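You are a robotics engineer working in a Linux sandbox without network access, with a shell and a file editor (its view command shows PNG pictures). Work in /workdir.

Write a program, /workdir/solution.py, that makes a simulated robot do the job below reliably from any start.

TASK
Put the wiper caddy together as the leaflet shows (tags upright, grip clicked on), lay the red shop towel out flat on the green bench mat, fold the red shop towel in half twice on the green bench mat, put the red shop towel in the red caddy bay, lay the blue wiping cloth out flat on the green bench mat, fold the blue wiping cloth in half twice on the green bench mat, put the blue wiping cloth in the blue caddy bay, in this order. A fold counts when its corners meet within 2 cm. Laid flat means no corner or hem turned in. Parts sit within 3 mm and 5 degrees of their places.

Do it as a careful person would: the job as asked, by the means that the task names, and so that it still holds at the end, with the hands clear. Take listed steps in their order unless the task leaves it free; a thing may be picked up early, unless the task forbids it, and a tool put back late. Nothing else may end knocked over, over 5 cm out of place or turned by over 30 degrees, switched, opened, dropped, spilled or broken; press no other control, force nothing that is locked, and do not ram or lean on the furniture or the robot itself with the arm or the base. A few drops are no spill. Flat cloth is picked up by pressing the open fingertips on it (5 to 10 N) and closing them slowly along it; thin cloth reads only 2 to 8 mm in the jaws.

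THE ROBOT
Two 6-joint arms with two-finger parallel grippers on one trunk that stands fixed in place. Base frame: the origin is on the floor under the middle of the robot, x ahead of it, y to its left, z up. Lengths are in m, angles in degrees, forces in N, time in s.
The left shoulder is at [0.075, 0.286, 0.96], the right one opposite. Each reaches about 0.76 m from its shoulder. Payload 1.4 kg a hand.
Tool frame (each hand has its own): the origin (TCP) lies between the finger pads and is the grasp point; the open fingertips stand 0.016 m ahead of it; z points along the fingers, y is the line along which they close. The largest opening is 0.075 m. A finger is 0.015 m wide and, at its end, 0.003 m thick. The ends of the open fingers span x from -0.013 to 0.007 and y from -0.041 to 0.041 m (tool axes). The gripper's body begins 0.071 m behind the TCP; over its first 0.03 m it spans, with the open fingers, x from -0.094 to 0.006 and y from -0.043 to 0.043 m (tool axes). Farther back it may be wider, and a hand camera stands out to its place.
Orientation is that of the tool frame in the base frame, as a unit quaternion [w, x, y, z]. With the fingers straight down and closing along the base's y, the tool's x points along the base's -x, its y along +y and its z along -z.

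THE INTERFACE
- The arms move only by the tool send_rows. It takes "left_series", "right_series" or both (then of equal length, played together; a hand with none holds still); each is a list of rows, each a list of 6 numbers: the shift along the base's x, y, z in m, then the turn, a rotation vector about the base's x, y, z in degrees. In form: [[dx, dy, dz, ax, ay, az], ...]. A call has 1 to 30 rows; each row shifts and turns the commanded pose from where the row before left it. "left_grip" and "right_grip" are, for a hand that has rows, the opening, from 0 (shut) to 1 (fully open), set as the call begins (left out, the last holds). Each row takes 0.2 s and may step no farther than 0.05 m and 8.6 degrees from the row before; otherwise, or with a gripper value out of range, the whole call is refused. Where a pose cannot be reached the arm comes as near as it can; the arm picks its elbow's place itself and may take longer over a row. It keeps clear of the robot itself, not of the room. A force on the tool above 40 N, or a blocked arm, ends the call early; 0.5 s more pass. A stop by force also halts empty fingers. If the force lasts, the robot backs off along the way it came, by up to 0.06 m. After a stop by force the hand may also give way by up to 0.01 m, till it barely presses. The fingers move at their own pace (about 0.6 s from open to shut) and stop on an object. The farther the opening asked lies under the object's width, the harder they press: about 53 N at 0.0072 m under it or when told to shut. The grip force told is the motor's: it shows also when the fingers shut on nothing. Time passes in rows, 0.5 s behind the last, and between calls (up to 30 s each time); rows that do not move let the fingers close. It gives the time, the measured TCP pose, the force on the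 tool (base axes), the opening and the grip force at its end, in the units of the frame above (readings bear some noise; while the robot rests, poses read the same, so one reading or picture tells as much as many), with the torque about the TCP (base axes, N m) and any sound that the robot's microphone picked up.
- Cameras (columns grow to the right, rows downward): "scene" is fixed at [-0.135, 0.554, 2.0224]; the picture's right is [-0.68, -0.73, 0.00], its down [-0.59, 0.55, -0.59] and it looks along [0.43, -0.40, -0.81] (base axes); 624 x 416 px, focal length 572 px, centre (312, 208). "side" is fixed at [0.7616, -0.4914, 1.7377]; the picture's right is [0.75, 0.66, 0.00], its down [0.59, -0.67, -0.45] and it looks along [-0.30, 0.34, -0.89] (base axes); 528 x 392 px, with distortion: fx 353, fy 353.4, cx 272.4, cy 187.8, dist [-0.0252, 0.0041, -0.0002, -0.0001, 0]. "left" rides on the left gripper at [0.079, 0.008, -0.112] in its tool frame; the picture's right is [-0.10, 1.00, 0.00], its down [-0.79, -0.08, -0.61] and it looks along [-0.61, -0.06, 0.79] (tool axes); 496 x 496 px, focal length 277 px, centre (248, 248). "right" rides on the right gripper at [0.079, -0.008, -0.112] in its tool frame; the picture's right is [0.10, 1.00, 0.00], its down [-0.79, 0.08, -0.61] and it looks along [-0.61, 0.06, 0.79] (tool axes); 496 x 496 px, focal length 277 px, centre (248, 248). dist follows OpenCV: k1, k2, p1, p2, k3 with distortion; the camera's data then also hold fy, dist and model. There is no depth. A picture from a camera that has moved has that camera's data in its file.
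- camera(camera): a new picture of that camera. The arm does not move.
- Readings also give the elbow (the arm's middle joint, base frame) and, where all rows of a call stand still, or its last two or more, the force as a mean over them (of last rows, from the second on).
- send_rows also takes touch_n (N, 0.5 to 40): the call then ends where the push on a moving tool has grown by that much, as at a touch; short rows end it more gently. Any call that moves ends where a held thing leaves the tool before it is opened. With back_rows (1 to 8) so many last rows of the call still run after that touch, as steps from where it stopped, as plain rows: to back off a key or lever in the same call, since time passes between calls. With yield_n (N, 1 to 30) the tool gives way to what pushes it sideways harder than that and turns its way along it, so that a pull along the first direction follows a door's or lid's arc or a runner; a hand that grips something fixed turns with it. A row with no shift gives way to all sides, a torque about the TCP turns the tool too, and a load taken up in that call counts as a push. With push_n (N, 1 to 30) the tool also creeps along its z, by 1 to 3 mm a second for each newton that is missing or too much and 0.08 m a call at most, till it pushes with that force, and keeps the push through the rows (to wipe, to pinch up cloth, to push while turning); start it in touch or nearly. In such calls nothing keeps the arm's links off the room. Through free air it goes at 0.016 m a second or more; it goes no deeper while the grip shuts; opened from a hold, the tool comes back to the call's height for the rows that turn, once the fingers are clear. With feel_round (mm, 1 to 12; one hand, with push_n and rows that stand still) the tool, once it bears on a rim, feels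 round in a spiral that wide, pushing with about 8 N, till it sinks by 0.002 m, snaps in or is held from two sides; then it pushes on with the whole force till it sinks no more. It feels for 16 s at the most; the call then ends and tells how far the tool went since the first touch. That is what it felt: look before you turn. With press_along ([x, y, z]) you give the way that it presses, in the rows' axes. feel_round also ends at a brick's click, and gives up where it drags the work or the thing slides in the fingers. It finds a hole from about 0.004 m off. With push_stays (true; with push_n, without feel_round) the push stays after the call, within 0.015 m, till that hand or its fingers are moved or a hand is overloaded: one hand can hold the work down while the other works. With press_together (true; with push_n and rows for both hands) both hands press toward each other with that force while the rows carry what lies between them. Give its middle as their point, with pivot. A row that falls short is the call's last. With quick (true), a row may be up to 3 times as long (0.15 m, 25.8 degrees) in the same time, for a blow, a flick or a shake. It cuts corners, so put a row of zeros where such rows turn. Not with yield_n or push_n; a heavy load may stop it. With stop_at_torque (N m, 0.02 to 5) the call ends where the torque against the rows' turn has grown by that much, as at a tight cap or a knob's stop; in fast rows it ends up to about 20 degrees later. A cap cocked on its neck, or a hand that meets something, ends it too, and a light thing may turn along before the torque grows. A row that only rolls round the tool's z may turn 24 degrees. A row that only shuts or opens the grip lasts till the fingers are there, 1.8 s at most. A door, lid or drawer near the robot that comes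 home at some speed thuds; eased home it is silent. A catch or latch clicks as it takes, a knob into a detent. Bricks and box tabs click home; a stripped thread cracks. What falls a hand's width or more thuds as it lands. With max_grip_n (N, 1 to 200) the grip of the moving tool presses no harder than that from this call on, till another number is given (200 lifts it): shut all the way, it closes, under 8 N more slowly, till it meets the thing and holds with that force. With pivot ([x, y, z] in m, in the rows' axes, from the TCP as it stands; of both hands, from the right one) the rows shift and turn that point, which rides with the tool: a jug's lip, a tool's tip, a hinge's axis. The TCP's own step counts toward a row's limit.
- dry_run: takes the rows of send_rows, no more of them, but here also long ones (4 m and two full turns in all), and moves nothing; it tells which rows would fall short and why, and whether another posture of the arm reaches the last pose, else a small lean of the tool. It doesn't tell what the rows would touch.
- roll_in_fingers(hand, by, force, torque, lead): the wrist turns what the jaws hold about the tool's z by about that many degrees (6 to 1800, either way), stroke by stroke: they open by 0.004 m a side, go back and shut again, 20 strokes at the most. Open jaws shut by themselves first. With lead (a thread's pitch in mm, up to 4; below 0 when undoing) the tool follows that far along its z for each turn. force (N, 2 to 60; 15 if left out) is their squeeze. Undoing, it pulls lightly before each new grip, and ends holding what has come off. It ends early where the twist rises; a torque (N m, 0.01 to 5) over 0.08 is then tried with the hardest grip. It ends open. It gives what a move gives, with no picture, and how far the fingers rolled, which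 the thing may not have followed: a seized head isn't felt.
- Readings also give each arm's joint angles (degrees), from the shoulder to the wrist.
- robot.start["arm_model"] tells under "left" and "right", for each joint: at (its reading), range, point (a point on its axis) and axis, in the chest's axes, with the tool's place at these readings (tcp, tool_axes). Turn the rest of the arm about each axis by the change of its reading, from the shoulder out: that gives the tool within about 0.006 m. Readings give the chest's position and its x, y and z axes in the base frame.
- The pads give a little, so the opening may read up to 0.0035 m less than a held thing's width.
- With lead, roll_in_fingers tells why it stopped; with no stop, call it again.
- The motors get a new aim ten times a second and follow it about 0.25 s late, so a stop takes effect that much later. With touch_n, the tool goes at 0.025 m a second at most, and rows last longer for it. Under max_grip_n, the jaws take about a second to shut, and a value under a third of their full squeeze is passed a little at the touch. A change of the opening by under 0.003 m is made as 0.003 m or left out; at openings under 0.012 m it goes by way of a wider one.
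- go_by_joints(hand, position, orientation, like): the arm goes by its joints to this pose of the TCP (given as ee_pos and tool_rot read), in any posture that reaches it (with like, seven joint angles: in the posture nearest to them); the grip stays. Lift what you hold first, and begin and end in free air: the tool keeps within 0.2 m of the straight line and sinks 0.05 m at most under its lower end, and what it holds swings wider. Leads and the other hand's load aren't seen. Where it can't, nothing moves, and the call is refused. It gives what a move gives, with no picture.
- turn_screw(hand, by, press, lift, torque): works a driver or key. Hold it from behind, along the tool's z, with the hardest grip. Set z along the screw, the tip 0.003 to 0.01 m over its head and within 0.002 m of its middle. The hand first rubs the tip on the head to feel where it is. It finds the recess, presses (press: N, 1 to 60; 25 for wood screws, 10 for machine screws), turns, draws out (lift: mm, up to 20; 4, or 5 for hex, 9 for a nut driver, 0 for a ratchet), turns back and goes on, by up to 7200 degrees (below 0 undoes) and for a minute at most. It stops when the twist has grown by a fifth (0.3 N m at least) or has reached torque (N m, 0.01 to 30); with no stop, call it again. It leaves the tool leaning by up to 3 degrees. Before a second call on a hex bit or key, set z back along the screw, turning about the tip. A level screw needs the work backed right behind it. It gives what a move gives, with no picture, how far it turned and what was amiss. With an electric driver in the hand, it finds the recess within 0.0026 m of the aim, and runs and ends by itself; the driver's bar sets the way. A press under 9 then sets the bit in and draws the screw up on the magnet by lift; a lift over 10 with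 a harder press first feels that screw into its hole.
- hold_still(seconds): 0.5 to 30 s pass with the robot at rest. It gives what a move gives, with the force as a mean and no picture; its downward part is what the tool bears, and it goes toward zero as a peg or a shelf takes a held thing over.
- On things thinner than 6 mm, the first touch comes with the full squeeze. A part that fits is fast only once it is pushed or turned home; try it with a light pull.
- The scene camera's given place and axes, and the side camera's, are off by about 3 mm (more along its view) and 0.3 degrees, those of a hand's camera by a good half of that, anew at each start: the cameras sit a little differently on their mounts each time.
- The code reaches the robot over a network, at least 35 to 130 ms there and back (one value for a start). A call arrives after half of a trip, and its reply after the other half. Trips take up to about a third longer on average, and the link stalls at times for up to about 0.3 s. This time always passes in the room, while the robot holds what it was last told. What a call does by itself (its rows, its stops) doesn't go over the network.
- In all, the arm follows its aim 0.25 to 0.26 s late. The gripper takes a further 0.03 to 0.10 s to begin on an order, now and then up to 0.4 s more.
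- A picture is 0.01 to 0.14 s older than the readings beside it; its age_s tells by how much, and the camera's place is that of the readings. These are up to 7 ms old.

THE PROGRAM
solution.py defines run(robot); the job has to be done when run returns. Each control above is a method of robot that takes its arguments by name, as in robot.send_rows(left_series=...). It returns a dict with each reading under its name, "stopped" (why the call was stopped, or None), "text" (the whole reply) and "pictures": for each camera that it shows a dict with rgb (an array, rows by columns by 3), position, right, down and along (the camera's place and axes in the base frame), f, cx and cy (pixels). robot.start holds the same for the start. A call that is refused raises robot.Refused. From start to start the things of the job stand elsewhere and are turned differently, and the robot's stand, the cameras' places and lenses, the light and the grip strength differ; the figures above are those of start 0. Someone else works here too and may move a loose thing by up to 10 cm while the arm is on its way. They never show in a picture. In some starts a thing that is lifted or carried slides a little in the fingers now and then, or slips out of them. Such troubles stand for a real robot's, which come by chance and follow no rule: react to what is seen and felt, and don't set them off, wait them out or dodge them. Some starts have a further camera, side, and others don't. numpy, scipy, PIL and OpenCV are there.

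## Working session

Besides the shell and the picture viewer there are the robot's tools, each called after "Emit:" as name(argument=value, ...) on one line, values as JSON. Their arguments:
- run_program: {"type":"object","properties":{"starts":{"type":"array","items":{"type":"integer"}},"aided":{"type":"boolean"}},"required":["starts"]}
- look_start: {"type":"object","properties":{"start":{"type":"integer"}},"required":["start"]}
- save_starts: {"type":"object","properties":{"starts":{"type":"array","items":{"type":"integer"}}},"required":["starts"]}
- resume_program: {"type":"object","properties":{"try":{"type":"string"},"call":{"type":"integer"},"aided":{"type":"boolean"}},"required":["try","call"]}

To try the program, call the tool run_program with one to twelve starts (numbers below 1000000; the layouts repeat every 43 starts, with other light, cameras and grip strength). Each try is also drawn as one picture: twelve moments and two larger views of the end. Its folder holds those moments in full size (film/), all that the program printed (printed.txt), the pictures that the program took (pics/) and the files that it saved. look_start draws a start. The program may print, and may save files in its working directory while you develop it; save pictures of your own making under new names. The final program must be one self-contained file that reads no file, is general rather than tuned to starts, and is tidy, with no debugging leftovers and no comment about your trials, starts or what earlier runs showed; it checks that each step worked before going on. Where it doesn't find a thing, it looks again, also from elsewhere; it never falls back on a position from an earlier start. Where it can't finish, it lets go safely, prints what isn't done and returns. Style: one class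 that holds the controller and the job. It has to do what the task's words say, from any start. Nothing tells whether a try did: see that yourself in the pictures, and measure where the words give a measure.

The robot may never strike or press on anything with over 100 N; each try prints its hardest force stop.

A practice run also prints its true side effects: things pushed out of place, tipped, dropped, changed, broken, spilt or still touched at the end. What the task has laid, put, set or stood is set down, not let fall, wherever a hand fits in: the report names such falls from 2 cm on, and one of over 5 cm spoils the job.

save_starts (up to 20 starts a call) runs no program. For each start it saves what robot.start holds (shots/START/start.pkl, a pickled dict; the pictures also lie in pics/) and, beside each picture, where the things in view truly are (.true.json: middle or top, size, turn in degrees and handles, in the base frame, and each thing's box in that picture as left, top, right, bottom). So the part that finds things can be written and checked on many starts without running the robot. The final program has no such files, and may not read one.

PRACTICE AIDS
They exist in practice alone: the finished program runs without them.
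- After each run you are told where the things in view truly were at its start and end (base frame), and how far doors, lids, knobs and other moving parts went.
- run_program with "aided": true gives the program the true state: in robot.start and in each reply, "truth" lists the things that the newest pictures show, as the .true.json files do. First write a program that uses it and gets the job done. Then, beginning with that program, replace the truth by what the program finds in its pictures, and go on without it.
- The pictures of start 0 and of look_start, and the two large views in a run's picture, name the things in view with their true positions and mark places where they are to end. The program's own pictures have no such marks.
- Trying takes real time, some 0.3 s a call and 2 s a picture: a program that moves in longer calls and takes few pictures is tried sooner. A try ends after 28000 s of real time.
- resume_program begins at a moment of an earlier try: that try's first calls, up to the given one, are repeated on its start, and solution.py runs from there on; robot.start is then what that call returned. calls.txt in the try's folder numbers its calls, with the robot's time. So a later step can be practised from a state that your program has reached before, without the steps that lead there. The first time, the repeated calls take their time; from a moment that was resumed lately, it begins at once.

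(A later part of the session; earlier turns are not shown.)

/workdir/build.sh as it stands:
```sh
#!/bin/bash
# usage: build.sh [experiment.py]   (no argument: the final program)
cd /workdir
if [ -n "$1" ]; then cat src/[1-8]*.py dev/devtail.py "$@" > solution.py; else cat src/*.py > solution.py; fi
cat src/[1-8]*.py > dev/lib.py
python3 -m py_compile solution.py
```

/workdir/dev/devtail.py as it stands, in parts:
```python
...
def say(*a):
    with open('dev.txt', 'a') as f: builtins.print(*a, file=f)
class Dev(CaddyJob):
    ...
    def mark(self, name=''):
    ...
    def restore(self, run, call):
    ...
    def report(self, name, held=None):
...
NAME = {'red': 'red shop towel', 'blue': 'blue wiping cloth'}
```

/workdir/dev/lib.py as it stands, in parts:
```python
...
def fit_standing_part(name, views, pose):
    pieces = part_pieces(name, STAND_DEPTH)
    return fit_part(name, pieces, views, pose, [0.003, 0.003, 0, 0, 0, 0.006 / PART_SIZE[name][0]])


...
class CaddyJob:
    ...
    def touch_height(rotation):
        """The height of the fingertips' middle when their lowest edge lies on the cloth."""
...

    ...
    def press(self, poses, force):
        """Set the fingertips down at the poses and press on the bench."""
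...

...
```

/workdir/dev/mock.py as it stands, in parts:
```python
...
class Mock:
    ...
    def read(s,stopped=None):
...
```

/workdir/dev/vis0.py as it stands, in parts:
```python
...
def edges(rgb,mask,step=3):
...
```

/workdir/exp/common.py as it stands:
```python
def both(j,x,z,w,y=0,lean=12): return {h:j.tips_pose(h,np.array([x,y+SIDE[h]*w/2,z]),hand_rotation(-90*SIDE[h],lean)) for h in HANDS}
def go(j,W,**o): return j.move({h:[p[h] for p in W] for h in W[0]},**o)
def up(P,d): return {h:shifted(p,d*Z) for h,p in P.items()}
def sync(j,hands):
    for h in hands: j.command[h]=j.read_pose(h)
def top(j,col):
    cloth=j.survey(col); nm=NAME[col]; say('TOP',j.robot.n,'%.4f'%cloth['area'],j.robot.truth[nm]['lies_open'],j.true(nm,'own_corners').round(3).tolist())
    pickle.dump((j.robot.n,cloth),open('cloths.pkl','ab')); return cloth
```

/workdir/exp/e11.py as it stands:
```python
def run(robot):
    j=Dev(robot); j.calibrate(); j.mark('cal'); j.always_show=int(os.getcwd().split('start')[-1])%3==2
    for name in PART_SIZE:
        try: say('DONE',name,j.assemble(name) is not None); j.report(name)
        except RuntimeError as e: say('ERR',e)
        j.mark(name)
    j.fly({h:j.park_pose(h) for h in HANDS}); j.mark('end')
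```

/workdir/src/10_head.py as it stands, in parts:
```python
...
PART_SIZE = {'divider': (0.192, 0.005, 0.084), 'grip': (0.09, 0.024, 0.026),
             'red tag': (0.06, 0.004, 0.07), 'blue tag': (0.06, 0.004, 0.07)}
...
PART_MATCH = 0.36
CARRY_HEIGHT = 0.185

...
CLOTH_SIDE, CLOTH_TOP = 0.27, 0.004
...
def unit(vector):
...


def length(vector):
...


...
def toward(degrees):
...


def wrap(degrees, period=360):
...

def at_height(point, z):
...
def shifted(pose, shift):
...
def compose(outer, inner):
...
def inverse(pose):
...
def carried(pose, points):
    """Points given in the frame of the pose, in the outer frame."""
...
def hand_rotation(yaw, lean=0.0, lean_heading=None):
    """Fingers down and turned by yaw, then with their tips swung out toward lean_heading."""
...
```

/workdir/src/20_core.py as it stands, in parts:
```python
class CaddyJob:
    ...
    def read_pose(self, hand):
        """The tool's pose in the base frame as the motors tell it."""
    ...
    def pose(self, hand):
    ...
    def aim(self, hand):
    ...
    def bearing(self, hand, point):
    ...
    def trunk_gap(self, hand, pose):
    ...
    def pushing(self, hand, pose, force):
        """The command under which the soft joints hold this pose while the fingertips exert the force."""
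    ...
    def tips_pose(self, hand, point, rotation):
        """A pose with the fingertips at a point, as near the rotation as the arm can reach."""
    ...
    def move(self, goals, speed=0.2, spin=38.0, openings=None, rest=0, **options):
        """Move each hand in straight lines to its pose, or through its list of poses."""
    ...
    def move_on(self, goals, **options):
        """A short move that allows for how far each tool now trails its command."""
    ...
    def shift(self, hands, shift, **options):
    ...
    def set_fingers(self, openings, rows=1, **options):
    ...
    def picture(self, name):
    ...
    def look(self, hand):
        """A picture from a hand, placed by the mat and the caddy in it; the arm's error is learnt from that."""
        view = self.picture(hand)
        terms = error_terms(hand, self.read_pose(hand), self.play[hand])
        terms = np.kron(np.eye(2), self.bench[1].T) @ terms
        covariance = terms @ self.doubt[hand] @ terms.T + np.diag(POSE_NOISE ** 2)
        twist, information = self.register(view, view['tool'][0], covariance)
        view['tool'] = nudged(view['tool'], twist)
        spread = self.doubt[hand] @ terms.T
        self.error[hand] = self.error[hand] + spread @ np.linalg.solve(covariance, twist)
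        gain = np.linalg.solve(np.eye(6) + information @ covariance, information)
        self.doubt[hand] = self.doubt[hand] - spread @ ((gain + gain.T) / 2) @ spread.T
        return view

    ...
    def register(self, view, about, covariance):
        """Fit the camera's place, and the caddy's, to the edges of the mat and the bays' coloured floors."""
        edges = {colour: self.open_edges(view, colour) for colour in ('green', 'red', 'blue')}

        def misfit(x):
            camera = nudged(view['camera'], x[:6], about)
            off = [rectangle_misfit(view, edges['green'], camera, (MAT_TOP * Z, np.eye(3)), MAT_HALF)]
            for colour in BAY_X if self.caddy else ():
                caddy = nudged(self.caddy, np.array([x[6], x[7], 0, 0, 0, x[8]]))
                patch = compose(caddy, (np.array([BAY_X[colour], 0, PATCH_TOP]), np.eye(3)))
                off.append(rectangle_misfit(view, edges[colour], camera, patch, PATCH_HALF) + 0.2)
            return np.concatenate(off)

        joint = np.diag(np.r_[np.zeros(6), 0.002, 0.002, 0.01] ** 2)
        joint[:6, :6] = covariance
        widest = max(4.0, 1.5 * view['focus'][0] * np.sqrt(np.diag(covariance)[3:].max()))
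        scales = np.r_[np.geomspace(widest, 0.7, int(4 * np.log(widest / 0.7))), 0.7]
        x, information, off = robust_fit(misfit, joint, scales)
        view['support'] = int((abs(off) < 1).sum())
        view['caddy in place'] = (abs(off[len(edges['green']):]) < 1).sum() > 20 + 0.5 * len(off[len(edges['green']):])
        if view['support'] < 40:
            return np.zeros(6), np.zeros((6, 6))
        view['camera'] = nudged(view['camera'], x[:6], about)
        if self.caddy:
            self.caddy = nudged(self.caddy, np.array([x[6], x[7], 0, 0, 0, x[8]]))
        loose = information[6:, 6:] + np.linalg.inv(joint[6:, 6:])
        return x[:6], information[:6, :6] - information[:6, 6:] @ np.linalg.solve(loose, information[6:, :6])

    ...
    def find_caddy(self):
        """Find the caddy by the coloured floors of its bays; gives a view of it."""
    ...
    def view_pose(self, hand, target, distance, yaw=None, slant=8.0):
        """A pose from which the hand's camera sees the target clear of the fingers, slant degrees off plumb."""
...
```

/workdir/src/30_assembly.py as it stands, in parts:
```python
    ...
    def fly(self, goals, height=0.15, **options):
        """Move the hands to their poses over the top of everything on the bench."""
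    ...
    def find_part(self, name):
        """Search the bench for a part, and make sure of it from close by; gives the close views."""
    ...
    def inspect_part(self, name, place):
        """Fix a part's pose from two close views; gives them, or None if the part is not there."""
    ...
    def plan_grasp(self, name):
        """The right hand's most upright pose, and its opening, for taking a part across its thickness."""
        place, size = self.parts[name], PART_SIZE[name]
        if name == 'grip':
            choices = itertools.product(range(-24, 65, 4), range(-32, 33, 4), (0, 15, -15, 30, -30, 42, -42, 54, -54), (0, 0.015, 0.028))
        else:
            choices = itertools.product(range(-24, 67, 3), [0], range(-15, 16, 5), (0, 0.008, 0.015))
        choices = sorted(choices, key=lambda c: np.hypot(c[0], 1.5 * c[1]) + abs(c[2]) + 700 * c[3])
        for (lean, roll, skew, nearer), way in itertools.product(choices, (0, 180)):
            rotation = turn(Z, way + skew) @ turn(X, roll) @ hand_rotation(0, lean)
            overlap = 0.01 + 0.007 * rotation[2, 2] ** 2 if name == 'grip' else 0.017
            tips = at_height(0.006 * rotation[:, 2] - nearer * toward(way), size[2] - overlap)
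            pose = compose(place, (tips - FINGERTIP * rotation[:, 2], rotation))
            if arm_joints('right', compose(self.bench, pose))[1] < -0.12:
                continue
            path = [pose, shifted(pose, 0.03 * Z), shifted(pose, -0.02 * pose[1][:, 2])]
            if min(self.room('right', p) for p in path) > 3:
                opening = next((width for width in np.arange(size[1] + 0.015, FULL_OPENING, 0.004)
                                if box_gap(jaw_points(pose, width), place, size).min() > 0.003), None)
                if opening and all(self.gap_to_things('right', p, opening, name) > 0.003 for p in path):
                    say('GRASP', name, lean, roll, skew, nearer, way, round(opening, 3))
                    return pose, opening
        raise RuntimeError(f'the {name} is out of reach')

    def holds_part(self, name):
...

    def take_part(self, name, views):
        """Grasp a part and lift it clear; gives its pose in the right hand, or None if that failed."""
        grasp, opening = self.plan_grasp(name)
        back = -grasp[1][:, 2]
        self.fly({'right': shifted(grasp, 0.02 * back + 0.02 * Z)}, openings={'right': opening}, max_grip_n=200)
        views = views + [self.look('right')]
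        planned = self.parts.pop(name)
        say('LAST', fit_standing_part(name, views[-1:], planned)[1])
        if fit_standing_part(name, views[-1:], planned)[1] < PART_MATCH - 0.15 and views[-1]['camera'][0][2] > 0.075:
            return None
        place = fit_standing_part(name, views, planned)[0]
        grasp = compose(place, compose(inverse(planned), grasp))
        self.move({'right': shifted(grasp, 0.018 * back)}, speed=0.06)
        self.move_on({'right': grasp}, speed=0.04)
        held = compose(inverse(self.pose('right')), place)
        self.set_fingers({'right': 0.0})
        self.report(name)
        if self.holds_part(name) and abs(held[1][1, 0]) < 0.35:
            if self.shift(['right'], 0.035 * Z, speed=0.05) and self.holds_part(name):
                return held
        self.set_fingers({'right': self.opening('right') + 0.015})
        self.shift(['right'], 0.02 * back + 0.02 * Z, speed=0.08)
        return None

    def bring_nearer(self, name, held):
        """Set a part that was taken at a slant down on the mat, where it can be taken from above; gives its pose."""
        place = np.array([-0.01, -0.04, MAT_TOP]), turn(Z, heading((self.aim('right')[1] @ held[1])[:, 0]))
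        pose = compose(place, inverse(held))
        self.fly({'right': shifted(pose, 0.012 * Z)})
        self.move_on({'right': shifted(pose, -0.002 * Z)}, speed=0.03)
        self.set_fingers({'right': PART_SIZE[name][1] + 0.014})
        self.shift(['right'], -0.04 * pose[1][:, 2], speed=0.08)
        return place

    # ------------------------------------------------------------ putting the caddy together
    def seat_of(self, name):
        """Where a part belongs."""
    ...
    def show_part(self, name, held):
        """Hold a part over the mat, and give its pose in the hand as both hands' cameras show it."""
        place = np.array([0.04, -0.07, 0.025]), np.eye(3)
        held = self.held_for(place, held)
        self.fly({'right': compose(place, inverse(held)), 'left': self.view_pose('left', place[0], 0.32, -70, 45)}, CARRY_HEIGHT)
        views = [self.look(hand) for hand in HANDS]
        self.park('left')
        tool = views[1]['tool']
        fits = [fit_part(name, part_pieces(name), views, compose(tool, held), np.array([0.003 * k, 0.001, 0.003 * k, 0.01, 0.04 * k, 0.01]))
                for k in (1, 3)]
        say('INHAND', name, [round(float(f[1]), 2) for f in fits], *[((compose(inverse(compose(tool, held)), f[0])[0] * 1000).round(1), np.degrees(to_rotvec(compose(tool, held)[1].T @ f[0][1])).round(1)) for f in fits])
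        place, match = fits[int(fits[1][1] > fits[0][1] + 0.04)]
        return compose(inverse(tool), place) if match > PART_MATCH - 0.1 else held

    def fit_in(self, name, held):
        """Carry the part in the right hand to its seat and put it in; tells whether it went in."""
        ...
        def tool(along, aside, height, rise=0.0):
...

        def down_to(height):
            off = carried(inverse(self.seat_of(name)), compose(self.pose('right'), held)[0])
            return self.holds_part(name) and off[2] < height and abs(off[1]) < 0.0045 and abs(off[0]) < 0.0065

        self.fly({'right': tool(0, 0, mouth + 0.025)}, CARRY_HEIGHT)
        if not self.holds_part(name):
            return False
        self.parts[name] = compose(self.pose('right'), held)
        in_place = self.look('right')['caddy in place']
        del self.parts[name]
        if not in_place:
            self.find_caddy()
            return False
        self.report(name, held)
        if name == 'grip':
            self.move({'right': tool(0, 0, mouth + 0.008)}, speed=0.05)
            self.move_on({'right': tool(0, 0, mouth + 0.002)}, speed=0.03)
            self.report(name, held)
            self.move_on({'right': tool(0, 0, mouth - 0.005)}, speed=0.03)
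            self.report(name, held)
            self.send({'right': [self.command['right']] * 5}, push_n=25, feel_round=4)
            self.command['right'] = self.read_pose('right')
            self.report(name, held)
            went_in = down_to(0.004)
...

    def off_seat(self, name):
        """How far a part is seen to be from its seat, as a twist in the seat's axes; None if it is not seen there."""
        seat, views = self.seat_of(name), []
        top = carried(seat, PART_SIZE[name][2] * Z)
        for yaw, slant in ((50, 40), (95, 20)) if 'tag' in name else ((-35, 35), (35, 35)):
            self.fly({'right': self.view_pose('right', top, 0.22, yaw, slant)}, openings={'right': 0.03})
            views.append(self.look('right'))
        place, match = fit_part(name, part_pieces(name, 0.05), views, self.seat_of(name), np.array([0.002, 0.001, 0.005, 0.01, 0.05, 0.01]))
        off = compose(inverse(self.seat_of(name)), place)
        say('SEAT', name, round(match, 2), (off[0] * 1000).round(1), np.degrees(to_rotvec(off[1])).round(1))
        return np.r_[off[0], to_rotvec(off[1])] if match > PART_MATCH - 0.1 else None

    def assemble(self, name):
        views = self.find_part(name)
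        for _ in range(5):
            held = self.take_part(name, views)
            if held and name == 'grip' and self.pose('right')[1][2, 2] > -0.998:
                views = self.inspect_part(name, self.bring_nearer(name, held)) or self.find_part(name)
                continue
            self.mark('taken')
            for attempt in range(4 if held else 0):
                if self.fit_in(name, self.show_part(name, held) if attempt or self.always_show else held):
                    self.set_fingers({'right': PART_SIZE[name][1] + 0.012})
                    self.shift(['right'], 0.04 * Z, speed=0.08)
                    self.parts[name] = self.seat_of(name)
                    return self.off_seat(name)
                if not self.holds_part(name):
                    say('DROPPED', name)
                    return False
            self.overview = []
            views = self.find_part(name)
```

```bash
cd /workdir && f() { awk "/$2/,/$3/" runs/019_start$1/dev.txt | sed 's/np.float64//g; s/array//g; s/the commanded pose is now the measured one//' | cut -c1-170; }; f 3 "GRASP blue" "ERR" | sed -n 8,26p; grep -h "^SEAT" runs/019_*/dev.txt | sort -k2,3 | cut -c6- | paste - - ; grep -h "^INHAND" runs/019_start{5,8,11,14}/dev.txt | sed 's/array//g' | cut -c8-130; grep -h "^GRASP grip" runs/019_*/dev.txt | sort | uniq -c | paste - - -
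```

```text
REPORT 158 blue tag true [ 186. -206.    3.] yaw 24 tilt 0 caddy [0. 0.]
159 take_part 4r 2s t=223 | r [315.0, -407.8, 94.3] e[-1.4, -0.1, -8.4] F[-4.2, 1.0, 0.9] op 2.9/60  
### MARK taken call 159 real 316 sim 223.2
160 fly 12r 4s t=226 | r [129.4, -198.7, 120.6] e[0.1, 3.1, -2.6] F[1.2, 0.0, 1.3] op 2.9/60  
161 look right support 58 innov [-1.4  0.1 -0.2] [-0.13 -0.16 -0.19] caddy [  39.4 -304.6] -0.02
162 fly 9r 3s t=229 | r [-81.3, -251.4, 317.4] e[-0.6, 0.2, -4.2] F[-0.3, 0.1, -0.8] op 2.9/60  
163 look right support 138 innov [-0.8  0.2  0.4] [-0.02 -0.02 -0.04] 
164 look right support 271 innov [0.6 0.1 1.5] [ 0.03 -0.16 -0.02] caddy [  39.7 -304.8] 0.06
165 fly 20r 5s t=234 | r [29.5, -73.2, 83.5] e[-1.0, -1.9, -3.5] F[0.2, 0.0, 0.6] op 2.9/60 | l [-2.5, 23.9, 193.8] e[0.4, 0.4, -1.5] F[-1.5, 0.4, -0.3] op 75.1/0  
166 look left support 152 innov [-1.   0.9  1. ] [-0.01  0.15  0.04] caddy [  39.9 -306.2] 0.24
167 look right support 150 innov [-2.7 -2.6 -0.6] [-0.19  0.12 -0.01] caddy [  39.9 -306.2] 0.24
168 park 15r 5s t=238 | l [-162.4, 431.4, 249.2] e[1.5, -0.1, -0.9] F[-0.7, -0.2, 0.3] op 75.1/0  
INHAND blue tag [0.49, 0.49] (([ 2.4, -0.9,  1.6]), ([ 0.8, -0.3,  0.3])) (([ 2.6, -1. ,  1.6]), ([ 0.8, -0.4,  0.3]))
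169 fly 10r 4s t=241 | r [126.8, -201.8, 119.3] e[-0.3, 0.6, -2.0] F[1.0, 0.1, 1.4] op 2.9/60  
170 look right support 59 innov [-1.1 -1.  -0.5] [-0.13 -0.04 -0.14] caddy [  39.9 -306.2] 0.24
171 fly 9r 3s t=244 | r [-82.3, -251.2, 319.9] e[-1.7, 0.8, -1.8] F[-0.5, -0.1, -0.8] op 2.9/60  
172 look right support 138 innov [-0.8  0.2  0.3] [ 0.02 -0.04  0.09] 
173 look right support 287 innov [-0.3  0.1  0.3] [0.04 0.03 0.1 ] caddy [  39.8 -305. ] -0.00
174 fly 20r 6s t=249 | r [29.8, -71.0, 84.5] e[-0.6, 0.3, -2.4] F[-0.7, -1.4, 1.4] op 2.9/60 | l [-1.9, 24.6, 195.7] e[1.1, 1.0, 0.5] F[0.2, -1.2, 0.6] op 75.1/0  
blue tag 0.35 [-2.   0.1 -1.5] [0.  0.9 0.5]	blue tag 0.38 [-1.2 -0.1  0. ] [ 0.3 -0.1  0.1]
blue tag 0.39 [-1.1 -0.6 -6.1] [-1.   1.1  0.3]	blue tag 0.39 [-1.2 -0.7 -2.4] [-0.4  1.   0.4]
blue tag 0.4 [-1.5 -0.3 -6.7] [-0.1  1.   0.3]	blue tag 0.4 [-2.3 -0.4 -0.6] [-0.2  2.1  0.4]
blue tag 0.43 [-1.4 -0.7 -1.3] [-0.1  1.1  0.5]	blue tag 0.44 [-2.4 -0.6 -1.3] [-0.   1.3  0.5]
divider 0.71 [ 0.7 -1.6 -0.1] [-0.2  1.5 -0.8]	divider 0.72 [-0.3 -1.   0.8] [-0.2  0.3 -0.2]
divider 0.72 [-0.6 -0.1  1. ] [-0.4 -0.1 -0. ]	divider 0.73 [ 1.2 -1.2 -0.2] [-0.3  0.2 -0.2]
divider 0.73 [-0.  -1.2  0.1] [-0.2  0.4 -0.1]	divider 0.75 [ 0.8 -1.2 -0.3] [-0.1  0.3 -0.1]
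divider 0.75 [-0.  -1.3 -0.3] [-0.2  0.3  0. ]	divider 0.75 [-0.1 -1.1  0.1] [-0.2  0.1  0.1]
divider 0.76 [ 0.  -0.8 -0. ] [-0.3  0.7 -0.4]	divider 0.77 [-0.4 -1.1  0.5] [-0.2  0.5 -0.3]
divider 0.78 [ 0.1 -1.1 -0.4] [-0.2  0.3 -0.2]	grip 0.64 [ 0.7 -4.5 -2.9] [ 0.1 -0.9  0.6]
grip 0.64 [ 1.  -4.6 -3. ] [-0.2 -0.7  0.3]	grip 0.66 [ 1.  -2.8 -3.1] [ 0.6 -0.   0.1]
grip 0.68 [ 1.  -3.9 -2.3] [0.3 0.  0.1]	grip 0.68 [ 1.3 -3.7 -2.6] [-0.3  0.9  0. ]
grip 0.68 [-0.7 -3.5 -2.5] [ 0.  -2.3  1.1]	grip 0.69 [ 0.6 -3.6 -2.4] [ 0.6 -1.   0.5]
grip 0.69 [ 1.3 -4.  -3. ] [0.1 0.4 0.1]	grip 0.72 [-0.4 -3.5 -3.2] [ 0.3 -0.7  0.3]
red tag 0.44 [ 0.6 -0.6 -2.4] [-0.5  1.   0.4]	red tag 0.46 [-0.7 -0.5 -1.4] [-0.6  1.2  0.4]
red tag 0.48 [ 0.4 -0.6 -1.6] [-0.5  0.8  0.7]	red tag 0.49 [ 0.  -0.5 -2.5] [-0.6  1.3  0.6]
red tag 0.49 [-0.1 -0.4 -1.6] [-0.7  1.2  0.6]	red tag 0.51 [ 0.1 -0.9 -1.7] [-0.5  0.8  0.5]
red tag 0.51 [ 0.2 -1.2 -1.6] [-0.2  1.   0.5]	red tag 0.51 [-0.3 -0.6 -2. ] [-0.6  0.7  0.5]
red tag 0.52 [-1.  -0.6 -0.2] [-0.5  1.2  0.7]	red tag 0.54 [-0.4 -1.1 -0.2] [-0.5  1.3  0.6]
divider [0.55, 0.55] (([-0.2,  0.6, -4.6]), ([-0.7, -0. , -0. ])) (([-0.2,  0.7, -4.6]), ([-0.7, -0. , -0.1]))
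grip [0.57, 0.57] (([ 0.1,  0.4, -5.1]), ([-0.7,  2.5, -1.7])) (([ 0.1,  0.4, -5.1]), ([-0.6,  2.6, -1.7]))
red tag [0.43, 0.46] (([-2.4,  0.2, 10.1]), ([-0. ,  1.3, -0.8])) (([-4. ,  0.2, 14.6]), ([ 0.2,  1.6, -0.6]))
red tag [0.68, 0.68] (([1.2, 1.2, 0.2]), ([-0.1, -1.6, -0.3])) (([1.2, 1.2, 0.1]), ([-0.1, -1.7, -0.3]))
blue tag [0.48, 0.48] (([-0.8,  1.8,  2.3]), ([0.7, 1.4, 0.4])) (([-0.9,  1.7,  2.4]), ([0.6, 1.5, 0.3]))
blue tag [0.5, 0.5] (([-0.3,  1.9, -0.5]), ([0.6, 1.1, 0.3])) (([-0.3,  1.9, -0.5]), ([0.6, 1.1, 0.3]))
blue tag [0.5, 0.5] (([ 0.2,  1.9, -0.6]), ([0.6, 0.6, 0.4])) (([ 0.1,  1.9, -0.7]), ([0.6, 0.8, 0.3]))
blue tag [0.49, 0.49] (([ 0.4,  1.9, -0.7]), ([0.6, 0.7, 0.3])) (([ 0.2,  1.8, -0.7]), ([0.6, 0.8, 0.2]))
divider [0.62, 0.62] (([ 1.6, -0. , -0.1]), ([0.1, 0.2, 0. ])) (([ 1.5, -0.1, -0.1]), ([-0.1,  0.2,  0. ]))
grip [0.57, 0.56] (([ 1.5, -0.9,  0.7]), ([-0.1,  2.4, -1.4])) (([ 1.4, -1. ,  0.8]), ([-0.4,  2.8, -1.2]))
red tag [0.67, 0.67] (([-0.5, -0.1,  1.2]), ([-0. , -0.1, -0.3])) (([-0.6, -0.1,  1.3]), ([ 0. , -0.1, -0.3]))
blue tag [0.55, 0.55] (([1.9, 0.3, 0.4]), ([0.3, 0.3, 0. ])) (([1.9, 0.3, 0.4]), ([0.3, 0.3, 0. ]))
blue tag [0.55, 0.55] (([2.8, 0.3, 1.2]), ([ 0.4, -1.2,  0.1])) (([2.9, 0.3, 1.2]), ([ 0.4, -1.2,  0. ]))
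blue tag [0.55, 0.55] (([2.5, 0.4, 1.5]), ([ 0.3, -0.8,  0.3])) (([2.5, 0.4, 1.5]), ([ 0.3, -0.8,  0.3]))
divider [0.63, 0.63] (([ 0.1, -0.5, -3.4]), ([-0.3, -0.1,  0.1])) (([ 0.1, -0.4, -3.2]), ([-0.2, -0.1,  0.2]))
grip [0.57, 0.56] (([ 1. , -0.7,  0.2]), ([-0.3,  2.8, -1.4])) (([ 1. , -0.5,  0.2]), ([ 0.1,  3. , -1.1]))
grip [0.55, 0.54] (([ 0.9, -0.9, -2.4]), ([-0.2,  2.3, -1.4])) (([ 1. , -0.8, -2.5]), ([-0.1,  2.6, -0.9]))
red tag [0.68, 0.68] (([-0.1, -0.2,  0.8]), ([ 0.1, -0. , -0.2])) (([-0.1, -0.2,  0.8]), ([ 0.1, -0.1, -0.2]))
blue tag [0.53, 0.53] (([ 2.2, -0. , -0.8]), ([0.5, 0. , 0.4])) (([ 2.2,  0. , -0.8]), ([ 0.5, -0.1,  0.4]))
blue tag [0.53, 0.53] (([ 2.3,  0.1, -0.9]), ([ 0.5, -0.1,  0.5])) (([ 2.3,  0.1, -0.9]), ([ 0.4, -0.1,  0.4]))
blue tag [0.35, 0.49] (([-9.4,  0.1, -2.2]), ([ 0.4,  8.2, -0.1])) (([-14.4,  -0.1,  -2.6]), ([ 0.1, 14.3,  0.2]))
blue tag [0.37, 0.49] (([-10.2,   0.1,  -2.5]), ([ 0.2,  9.2, -0.2])) (([-14.4,  -0.1,  -2.7]), ([ 0. , 14.3,  0.3]))
divider [0.58, 0.58] (([ 0.9, -0.5, -5.2]), ([-0.2,  0.1,  0.4])) (([ 0.9, -0.6, -5.2]), ([-0.3,  0.1,  0.5]))
grip [0.54, 0.56] (([ 0.4, -1.3,  1. ]), ([-0.1,  2.8, -1.1])) (([ 4. , -0.3,  5.4]), ([ 0.3, -2.9,  0.4]))
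red tag [0.67, 0.67] (([ 1.8, -0.9, -4.7]), ([-0.1, -2.2, -0.1])) (([ 1.9, -0.9, -4.8]), ([-0.2, -2.3, -0.1]))
blue tag [0.55, 0.55] (([0.5, 0.3, 1. ]), ([0.4, 0.1, 2. ])) (([0.4, 0.3, 1. ]), ([0.4, 0.2, 1.9]))
      1 GRASP grip -12 12 0 0 180 0.039	      1 GRASP grip -4 28 0 0 180 0.043	      1 GRASP grip 0 -20 0 0 0 0.039
      1 GRASP grip 0 -24 0 0 0 0.043	      1 GRASP grip 0 -28 0 0 0 0.043	      8 GRASP grip 0 0 0 0 0 0.039
      2 GRASP grip 0 0 0 0 180 0.039	      1 GRASP grip 12 -4 0 0 0 0.039	      1 GRASP grip 12 -8 0 0 0 0.039
      1 GRASP grip 12 0 0 0 0 0.039	      1 GRASP grip 28 -16 0 0 0 0.039	      1 GRASP grip 40 0 0 0 180 0.039
      1 GRASP grip 44 -12 -54 0 0 0.067	      5 GRASP grip 44 0 30 0 180 0.051	      4 GRASP grip 48 -4 0 0 0 0.039
      1 GRASP grip 56 12 54 0 180 0.071	      1 GRASP grip 56 4 0 0.015 180 0.039	
```

```bash
cd /workdir && python3 - <<'E'
s=open('src/30_assembly.py').read()
s=s.replace("overlap = 0.01 + 0.007 * rotation[2, 2] ** 2 if name == 'grip' else 0.017","overlap = {'grip': 0.009 + 0.012 * rotation[2, 2] ** 4, 'divider': 0.034}.get(name, 0.027)")
a=s.index("    def take_part"); b=s.index("    def bring_nearer")
s=s[:a]+'''    def take_part(self, name, views, wary):
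        """Grasp a part and lift it clear; gives its pose in the right hand, or None if that failed.
        When wary, the hand stays off unless its last look shows the part still there."""
        grasp, opening = self.plan_grasp(name)
        back = -grasp[1][:, 2]
        self.fly({'right': shifted(grasp, 0.02 * back + 0.035 * Z)}, openings={'right': opening}, max_grip_n=200)
        views = views + [self.look('right')]
        planned = self.parts[name]
        say('LAST', fit_standing_part(name, views[-1:], planned)[1])
        if wary and fit_standing_part(name, views[-1:], planned)[1] < PART_MATCH / 2:
            return None
        place = fit_standing_part(name, views, planned)[0]
        grasp = compose(place, compose(inverse(planned), grasp))
        self.move({'right': shifted(grasp, 0.02 * back + 0.012 * Z)}, speed=0.06)
        self.move_on({'right': grasp}, speed=0.04)
        held = compose(inverse(self.pose('right')), place)
        self.set_fingers({'right': 0.0})
        self.report(name)
        if self.holds_part(name) and abs(held[1][1, 0]) < 0.35:
            if self.shift(['right'], 0.035 * Z, speed=0.05) and self.holds_part(name):
                del self.parts[name]
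                return held
        self.set_fingers({'right': self.opening('right') + 0.015})
        self.shift(['right'], 0.02 * back + 0.03 * Z, speed=0.08)
        return None

'''+s[b:]
s=s.replace('''        self.shift(['right'], -0.04 * pose[1][:, 2], speed=0.08)
        return place
''','''        self.shift(['right'], -0.04 * pose[1][:, 2], speed=0.08)
        self.parts[name] = place
''').replace("def bring_nearer(self, name, held):\n        \"\"\"Set a part that was taken at a slant down on the mat, where it can be taken from above; gives its pose.","def set_on_mat(self, name, held):\n        \"\"\"Set the part in the right hand down on the mat, where it can be taken from straight above.")
s=s.replace("place[0], 0.32, -70, 45)","place[0], 0.36, -70, 50)")
s=s.replace('''        def down_to(height):
            off = carried(inverse(self.seat_of(name)), compose(self.pose('right'), held)[0])
            return''','''        def offset():
            return carried(inverse(self.seat_of(name)), compose(self.pose('right'), held)[0])

        def down_to(height):
            off = offset()
            return''')
s=s.replace('''        in_place = self.look('right')['caddy in place']
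        del self.parts[name]
        if not in_place:
            self.find_caddy()
            return False
''','''        moved = self.look('right')['caddy moved']
        del self.parts[name]
        if moved:
            return False
''')
a=s.index("            self.move({'right': tool(0, 0, mouth + 0.008)}"); b=s.index("        else:\n            lead")
s=s[:a]+'''            self.move({'right': tool(0, 0, mouth + 0.01)}, speed=0.05)
            self.move_on({'right': tool(0, 0, mouth + 0.003)}, speed=0.03)
            self.report(name, held)
            self.move_on({'right': tool(0, 0, mouth - 0.009)}, speed=0.03)
            self.report(name, held)
            rim = offset()[2]
            for along in (0, 0.0025, -0.0025, 0.005, -0.005):
                if not down_to(mouth - 0.005) and self.holds_part(name):
                    self.move({'right': [tool(along, 0.003, rim + 0.003), tool(along, 0.003, rim - 0.003),
                                         tool(along, -0.006, rim - 0.005), tool(along, 0.001, rim - 0.012)]}, speed=0.02)
                    self.report(name, held)
            went_in = down_to(mouth - 0.005) and self.push_home(shifted(self.pose('right'), -offset()[2] * Z))
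            self.report(name, held)
'''+s[b:]
s=s.replace('''    def off_seat''','''    def push_home(self, pose):
        """Push straight down from a pose, ever harder, until a click is heard; tells whether it was."""
        for force in (14, 22, 30):
            self.move({'right': self.pushing('right', pose, -force * Z)}, speed=0.04, rest=1)
            clicked = bool(re.search(r'heard:.*(snap|click)', self.reading['text']))
            if clicked or self.reading['stopped']:
                break
        self.move({'right': pose}, speed=0.08)
        return clicked

    def off_seat''')
s=s.replace("((50, 40), (95, 20))","((65, 55), (95, 50))").replace("self.view_pose('right', top, 0.22, yaw, slant)","self.view_pose('right', top, 0.24, yaw, slant)")
a=s.index("    def assemble")
s=s[:a]+'''    def assemble(self, name):
        views = self.find_part(name)
        for attempt in range(7):
            held = self.take_part(name, views, attempt % 2 == 0)
            if held and (name != 'grip' or self.pose('right')[1][2, 2] < -0.998):
                self.mark('taken')
                for again in range(4):
                    if self.fit_in(name, held):
                        self.set_fingers({'right': PART_SIZE[name][1] + 0.012})
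                        self.shift(['right'], 0.05 * Z, speed=0.08)
                        self.parts[name] = self.seat_of(name)
                        return self.off_seat(name)
                    if not self.holds_part(name):
                        raise RuntimeError('DROPPED ' + name)
                    self.find_caddy()
                    held = self.show_part(name, held)
            if held:
                self.set_on_mat(name, held)
            views = self.inspect_part(name, self.parts.pop(name))
            if not views:
                self.overview = []
                views = self.find_part(name)
'''
open('src/30_assembly.py','w').write(s)
s=open('src/20_core.py').read()
s=s.replace('''        view['caddy in place'] = (abs(off[len(edges['green']):]) < 1).sum() > 20 + 0.5 * len(off[len(edges['green']):])
''','''        view['caddy moved'] = np.sign(abs(off[len(edges['green']):]) - 1.5).sum() > 25
''')
s=s.replace('''        view = self.picture(hand)
        terms = error_terms''','''        view = self.picture(hand)
        if length(self.read_pose(hand)[0] - self.command[hand][0]) > 0.016:
            self.command[hand] = self.read_pose(hand)
        terms = error_terms''')
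open('src/20_core.py','w').write(s)
s=open('src/10_head.py').read()
s=s.replace("CARRY_HEIGHT = 0.185","CARRY_HEIGHT = 0.19")
open('src/10_head.py','w').write(s)
E
sed -i 's/; j.always_show=.*//' exp/e11.py; ./build.sh exp/common.py exp/e11.py; grep -h "^[0-9]* \(fly\|park\|survey\|whole_cloth\)" runs/018*/dev.txt runs/016*/dev.txt | grep -v STOP | grep -o "e\[[^]]*\]" | python3 -c "
import sys,numpy as np
e=np.array([eval(l[1:]) for l in sys.stdin]); n=np.linalg.norm(e,axis=1); print(len(n),np.percentile(n,[50,90,99,100]))"
```

```text
603 [ 2.44335834  6.7635723  12.6533441  30.48819444]
```

```bash
cd /workdir && cat dev/tops.py | head -30; grep -hE "^(TOP|LAID)" runs/016_start1[01]/dev.txt | cut -c1-40 | paste - - - -; cd dev; python3 tops.py 016 1 6 10 11 2>&1 | tail -3; ls -t ../v | head -2
```

```text
"""tops.py run starts... : rectified surveys, one row per start (robot at the bottom)"""
from dv import *
def allp(f):
    out=[]
    try:
        with open(f,'rb') as h:
            while True: out.append(pickle.load(h))
    except Exception: return out
def topview(vs,lo=(-0.24,-0.21),hi=(0.21,0.24),step=0.002):
    G=level_grid(lo,hi,step,CLOTH_TOP)[::-1,::-1]; im=np.zeros(G.shape); best=np.full(G.shape[:2],9.0)
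    for v in vs:
        if 'image' not in v: fill(v)
        px=project(v,G); d=np.where(sample(v['clear'].astype(np.float32),px)>0.99,length(G-v['camera'][0]),9.0)
        m=d<best; im[m]=sample(v['image'],px)[m]; best=np.minimum(best,d)
    px=lambda p:(int((G[0,0,1]-p[1])/step),int((G[0,0,0]-p[0])/step))
    return bgr(im),px
if __name__=='__main__':
    rows=[]; step=float(sys.argv[2]); N=int(sys.argv[3])
    for s in sys.argv[4:]:
        run='%s_start%s'%(sys.argv[1],s); V=views(run,False); C=allp('/workdir/runs/%s/cloths.pkl'%run); P=dict(allp('/workdir/runs/%s/plans.pkl'%run)); row=[]
        for n,c in C:
            ns=c.get('ns') or [k for k in V if n-5<=k<=n and 'tool' in V[k] and V[k]['tool'][0][2]>0.15]
            im,px=topview([V[k] for k in ns],step=step); nm=NAME[c['colour']]
            if nm in V[n]['truth']:
                for k,p in enumerate(true(V[n],nm,'own_corners')): cv2.circle(im,px(p),2,[(0,255,255),(255,255,255),(0,0,0),(255,0,255)][k],-1)
            for h,pose in P.get(n,{}).items(): cv2.line(im,px(carried(pose,[0,0.016,0.016])),px(carried(pose,[0,-0.016,0.016])),(0,255,0),1)
            row.append(label(im,'%s/%d %.2f'%(s,n,V[n]['truth'].get(nm,{}).get('lies_open',0))))
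        rows+=row+[row[0]*0]*(-len(row)%N)
    cv2.imwrite('/workdir/v/a.png',montage(rows,N))
TOP 45 0.0140 0.29 [[-0.03, 0.166, 0.006	LAID 61 P 1 0.0 1.0 0.29 0.36	TOP 44 0.0164 0.28 [[0.054, -0.006, 0.00	LAID 60 P 1 2.5 -1.0 0.28 0.45
TOP 63 0.0326 0.45 [[-0.016, -0.056, 0.0	LAID 77 P 1 2.5 1.0 0.45 0.38	TOP 80 0.0264 0.38 [[0.14, -0.005, 0.003	LAID 101 P 1 2.5 -1.0 0.38 0.53
TOP 104 0.0368 0.53 [[-0.021, -0.027, 0.	LAID 119 P 1 2.5 1.0 0.53 0.77	TOP 122 0.0571 0.77 [[-0.1, 0.142, 0.003	LAID 140 P 1 2.5 1.0 0.77 0.72
TOP 145 0.0512 0.72 [[-0.107, 0.137, 0.0	TOP 164 0.0516 0.71 [[-0.1, 0.143, 0.003	LAID 179 P 1 0.0 1.0 0.71 0.7	TOP 182 0.0541 0.7 [[-0.033, 0.183, 0.00
LAID 196 P 1 2.5 -1.0 0.7 0.8	TOP 199 0.0599 0.8 [[-0.114, 0.136, 0.00		
a.png
b.png
```

View /workdir/v/a.png

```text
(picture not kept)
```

```bash
cd /workdir/dev; python3 tops.py 016 0.0015 5 11
```

```text
(no output)
```

View /workdir/v/a.png

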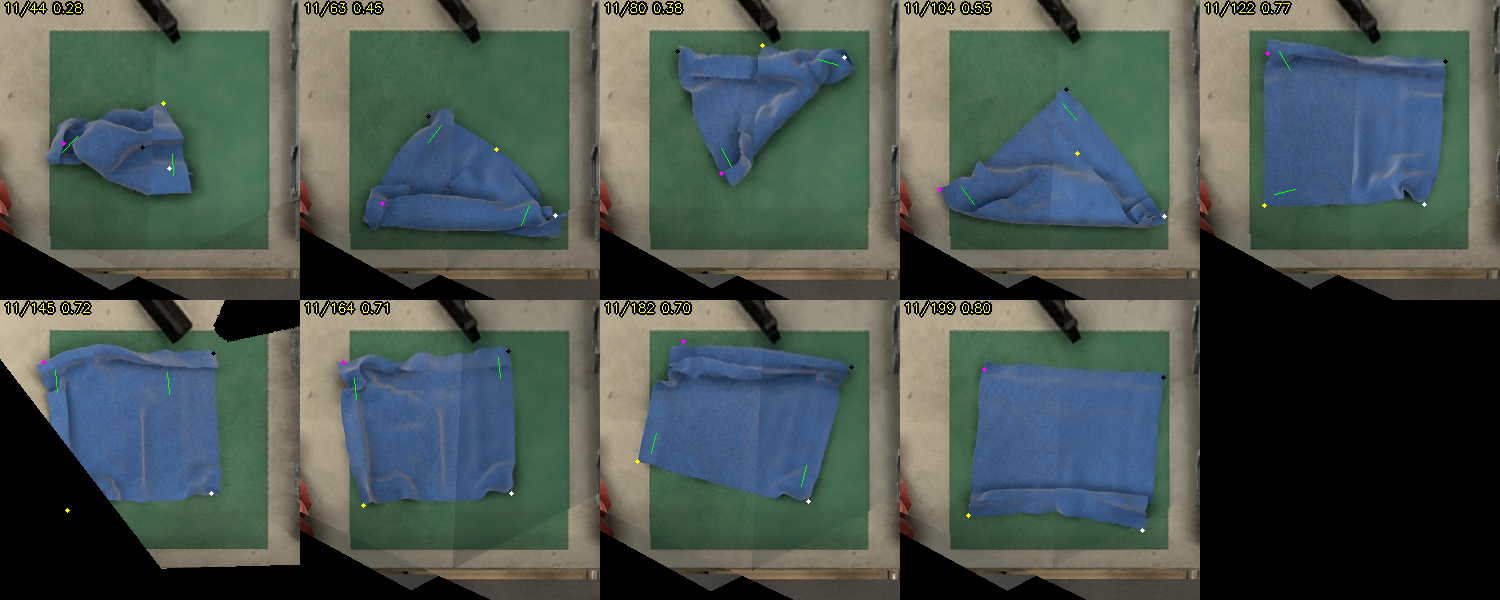

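```bash
cd /workdir && cat > exp/e12.py <<'E'
def tips4(cloth):
    """extreme points: far-left, near-left, near-right, far-right"""
    o=cloth['outline']; a=wrap(cv2.minAreaRect(o.astype(np.float32))[2],90)
    D=[toward(a+45+90*k)[:2] for k in range(4)]
    return [o[(o@d).argmax()] for d in D],D
def tip_pose(j,h,p,way):
    b=j.bearing(h,at_height(p,0)); best=None
    for off in (0,20,-20,40,-40,60,-60):
        pose=j.tips_pose(h,at_height(p,CLOTH_TOP),hand_rotation(b+off)); pose=shifted(pose,(j.touch_height(pose[1])-CLOTH_TOP)*Z)
        if j.trunk_gap(h,pose)>0.03: return pose
    return pose
def drag(j,spots,ways,dist,force,mu=0.8):
    P={h:tip_pose(j,h,spots[h],ways[h]) for h in spots}
    j.move({h:[shifted(p,0.1*Z),shifted(p,0.014*Z)] for h,p in P.items()},openings=dict.fromkeys(P,0.0))
    trail={h:j.aim(h)[0]-j.pose(h)[0] for h in P}
    j.press(P,force)
    j.move({h:shifted(j.pushing(h,shifted(p,at_height(ways[h]*dist[h],0)),force*(at_height(mu*ways[h],-1))),trail[h]) for h,p in P.items()},speed=0.04)
    j.move({h:[shifted(j.pose(h),z*Z) for z in (0.012,0.08)] for h in P},speed=0.12)
def stretch(j,cloth,k,force):
    C,D=tips4(cloth); idx={'left':k,'right':k+2}; u=unit(C[k]-C[k+2])
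    goal=[np.array([0,0.005])+d*CLOTH_SIDE/2**0.5 for d in D]
    lack=CLOTH_SIDE*2**0.5-length(C[k]-C[k+2]); say('LACK',lack)
    go_={h:goal[i]+0.004*D[i]-C[i] for h,i in idx.items()}
    drag(j,{h:C[i]-0.014*D[i] for h,i in idx.items()},{h:unit(g) for h,g in go_.items()},{h:length(g) for h,g in go_.items()},force)
def run_cloth(robot):
    j=Dev(robot); j.restore('016_start11',199); col='blue'; j.nm=NAME[col]
    cloth=top(j,col)
    for k in (0,1,0):
        stretch(j,cloth,k,3.0); cloth=top(j,col); j.mark('s')
run_parts=run
def run(robot):
    (run_cloth if robot.start['time']>1 else run_parts)(robot)
E
./build.sh exp/common.py exp/e11.py exp/e12.py
```

```text
(no output)
```

Emit:
resume_program(try="016_start11", call=199, aided=true)

```text
start 11: the program ran to its end; ended at 352 s after 24 calls; force stops 0; side effects: none; picture: runs/020_start11/film.png
truly, at the start (base frame, m): divider middle [0.337, -0.658, 0.788], turned -2.0 degrees; red tag middle [0.47, -0.605, 0.781], turned 0.0 degrees; blue tag middle [0.666, -0.546, 0.781], turned 14.0 degrees; carry grip middle [0.558, -0.149, 0.754], turned 38.0 degrees; red shop towel middle [0.29, 0.139, 0.758], its own corners [[0.323, 0.156, 0.741], [0.377, 0.097, 0.752], [0.219, 0.121, 0.741], [0.235, 0.208, 0.741]], 25% lying open; green bench mat top [0.375, -0.15, 0.742], turned -90.0 degrees; red caddy bay top [0.318, -0.455, 0.744], turned -90.0 degrees; blue wiping cloth middle [0.537, 0.19, 0.759], its own corners [[0.464, 0.213, 0.741], [0.496, 0.116, 0.742], [0.506, 0.188, 0.773], [0.559, 0.326, 0.741]], 30% lying open; blue caddy bay top [0.512, -0.455, 0.744], turned -90.0 degrees; divider stand middle [0.337, -0.658, 0.753], turned -2.0 degrees; wiper caddy middle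 [0.415, -0.451, 0.765], turned -90.0 degrees; first tag stand middle [0.47, -0.605, 0.753], turned 0.0 degrees
truly, at the end (base frame, m): divider middle [0.337, -0.658, 0.788], turned -2.0 degrees; red tag middle [0.47, -0.605, 0.781], turned 0.0 degrees; blue tag middle [0.666, -0.546, 0.781], turned 14.0 degrees; carry grip middle [0.558, -0.149, 0.754], turned 38.0 degrees; red shop towel middle [0.29, 0.139, 0.758], its own corners [[0.323, 0.156, 0.741], [0.377, 0.097, 0.752], [0.219, 0.121, 0.741], [0.235, 0.208, 0.741]], 25% lying open; green bench mat top [0.375, -0.15, 0.742], turned -90.0 degrees; red caddy bay top [0.315, -0.464, 0.744], turned -88.0 degrees; blue wiping cloth middle [0.375, -0.148, 0.746], its own corners [[0.254, -0.007, 0.743], [0.236, -0.271, 0.753], [0.504, -0.29, 0.744], [0.513, -0.018, 0.754]], 92% lying open; blue caddy bay top [0.509, -0.458, 0.744], turned -88.0 degrees; wiper caddy middle [0.412, -0.457, 0.765], turned -88.0 degrees
```

```bash
cd /workdir; R=$(ls runs | tail -1); cut -c1-250 runs/$R/dev.txt | grep -v "look\|survey"; cd dev; python3 tops.py ${R%_*} 0.0015 5 11
```

```text
TOP 202 0.0598 0.8 [[-0.114, 0.136, 0.004], [-0.137, -0.125, 0.007], [0.093, -0.157, 0.009], [0.105, 0.112, 0.02]]
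LACK 0.043478238967998795
203 drag 11r 2s t=321 | l [99.0, 101.7, 35.6] e[1.5, -0.7, -0.1] F[1.7, -1.2, 0.6] op 0.0/40 | r [-119.5, -119.1, 36.7] e[2.5, -2.6, 2.9] F[0.2, -0.2, 0.3] op 0.0/39  
204 press 6r 3s t=323 | l [97.2, 103.0, 22.7] e[7.7, -6.5, 14.8] F[0.4, -0.2, 5.0] op 0.0/40 | r [-121.3, -114.9, 20.4] e[3.6, -2.8, 5.5] F[-0.3, 0.2, 3.1] op 0.0/39  
205 drag 8r 5s t=325 | l [130.1, 121.8, 22.3] e[-11.0, -17.6, 12.0] F[-5.3, 0.8, 4.1] op 0.0/40 | r [-125.3, -113.4, 20.5] e[21.7, -5.9, 5.7] F[2.1, -2.3, 4.1] op 0.0/40  
206 drag 5r 3s t=327 | l [128.5, 121.5, 96.0] e[-1.6, -0.5, -5.9] F[-4.3, 2.9, -0.7] op 0.0/39 | r [-124.4, -116.4, 101.6] e[1.1, -3.0, 1.3] F[-0.9, -0.9, -0.7] op 0.0/40  
TOP 209 0.0658 0.87 [[-0.117, 0.139, 0.003], [-0.138, -0.122, 0.013], [0.101, -0.144, 0.003], [0.136, 0.129, 0.015]]
### MARK s call 209 real 19 sim 329.6
LACK 0.032865398212590824
210 drag 11r 3s t=333 | l [-103.4, 124.5, 35.1] e[1.7, -2.2, 0.8] F[-0.4, -0.4, 0.8] op 0.0/39 | r [91.9, -131.7, 39.4] e[3.8, -2.0, 5.5] F[-1.9, 0.2, 1.3] op 0.0/40  
211 press 5r 5s t=334 | l [-105.5, 126.8, 21.8] e[2.1, -3.9, 9.3] F[1.2, -1.3, 6.9] op 0.0/40 | r [87.2, -130.1, 19.3] e[4.0, -2.1, 12.4] F[-0.8, -0.3, 4.4] op 0.0/40  
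212 drag 7r 5s t=336 | l [-110.9, 133.6, 22.0] e[20.8, -30.0, 10.5] F[2.7, -3.4, 6.2] op 0.0/40 | r [113.8, -131.7, 19.1] e[-17.1, 0.4, 12.3] F[-1.9, 1.0, 5.1] op 0.0/40  
213 drag 5r 2s t=338 | l [-112.2, 134.4, 96.6] e[-0.6, 1.3, -5.5] F[-0.5, 0.3, -0.2] op 0.0/39 | r [112.3, -133.3, 96.0] e[-1.4, -1.5, -2.9] F[-1.9, 0.5, -0.9] op 0.0/40  
TOP 216 0.0685 0.91 [[-0.121, 0.143, 0.003], [-0.138, -0.121, 0.013], [0.13, -0.141, 0.005], [0.136, 0.127, 0.014]]
### MARK s call 216 real 38 sim 340.6
LACK 0.010257777890445907
217 drag 12r 4s t=344 | l [126.9, 117.8, 34.8] e[-0.5, -0.7, -0.9] F[-1.5, 2.2, 0.6] op 0.0/39 | r [-121.1, -118.0, 36.6] e[2.6, -3.5, 2.7] F[0.1, -0.7, 0.6] op 0.0/40  
218 press 6r 3s t=346 | l [127.7, 118.0, 22.5] e[7.4, -7.2, 14.4] F[-3.1, 1.6, 3.8] op 0.0/40 | r [-123.9, -113.5, 20.3] e[2.7, -4.0, 5.3] F[-0.1, -0.7, 1.4] op 0.0/40  
219 drag 5r 4s t=347 | l [131.5, 124.6, 22.0] e[0.2, -25.2, 15.8] F[-0.5, -1.9, 4.1] op 0.0/39 | r [-126.0, -114.3, 20.5] e[20.2, -2.3, 5.5] F[2.2, -0.6, 5.7] op 0.0/39  
220 drag 5r 3s t=349 | l [132.7, 124.5, 97.9] e[1.1, -0.1, -4.2] F[-0.1, -0.9, -0.6] op 0.0/39 | r [-125.6, -117.6, 102.9] e[0.5, -3.3, 2.5] F[1.2, -0.7, -1.5] op 0.0/39  
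TOP 223 0.0691 0.92 [[-0.121, 0.143, 0.003], [-0.139, -0.121, 0.013], [0.129, -0.14, 0.004], [0.138, 0.132, 0.014]]
### MARK s call 223 real 57 sim 351.4
```

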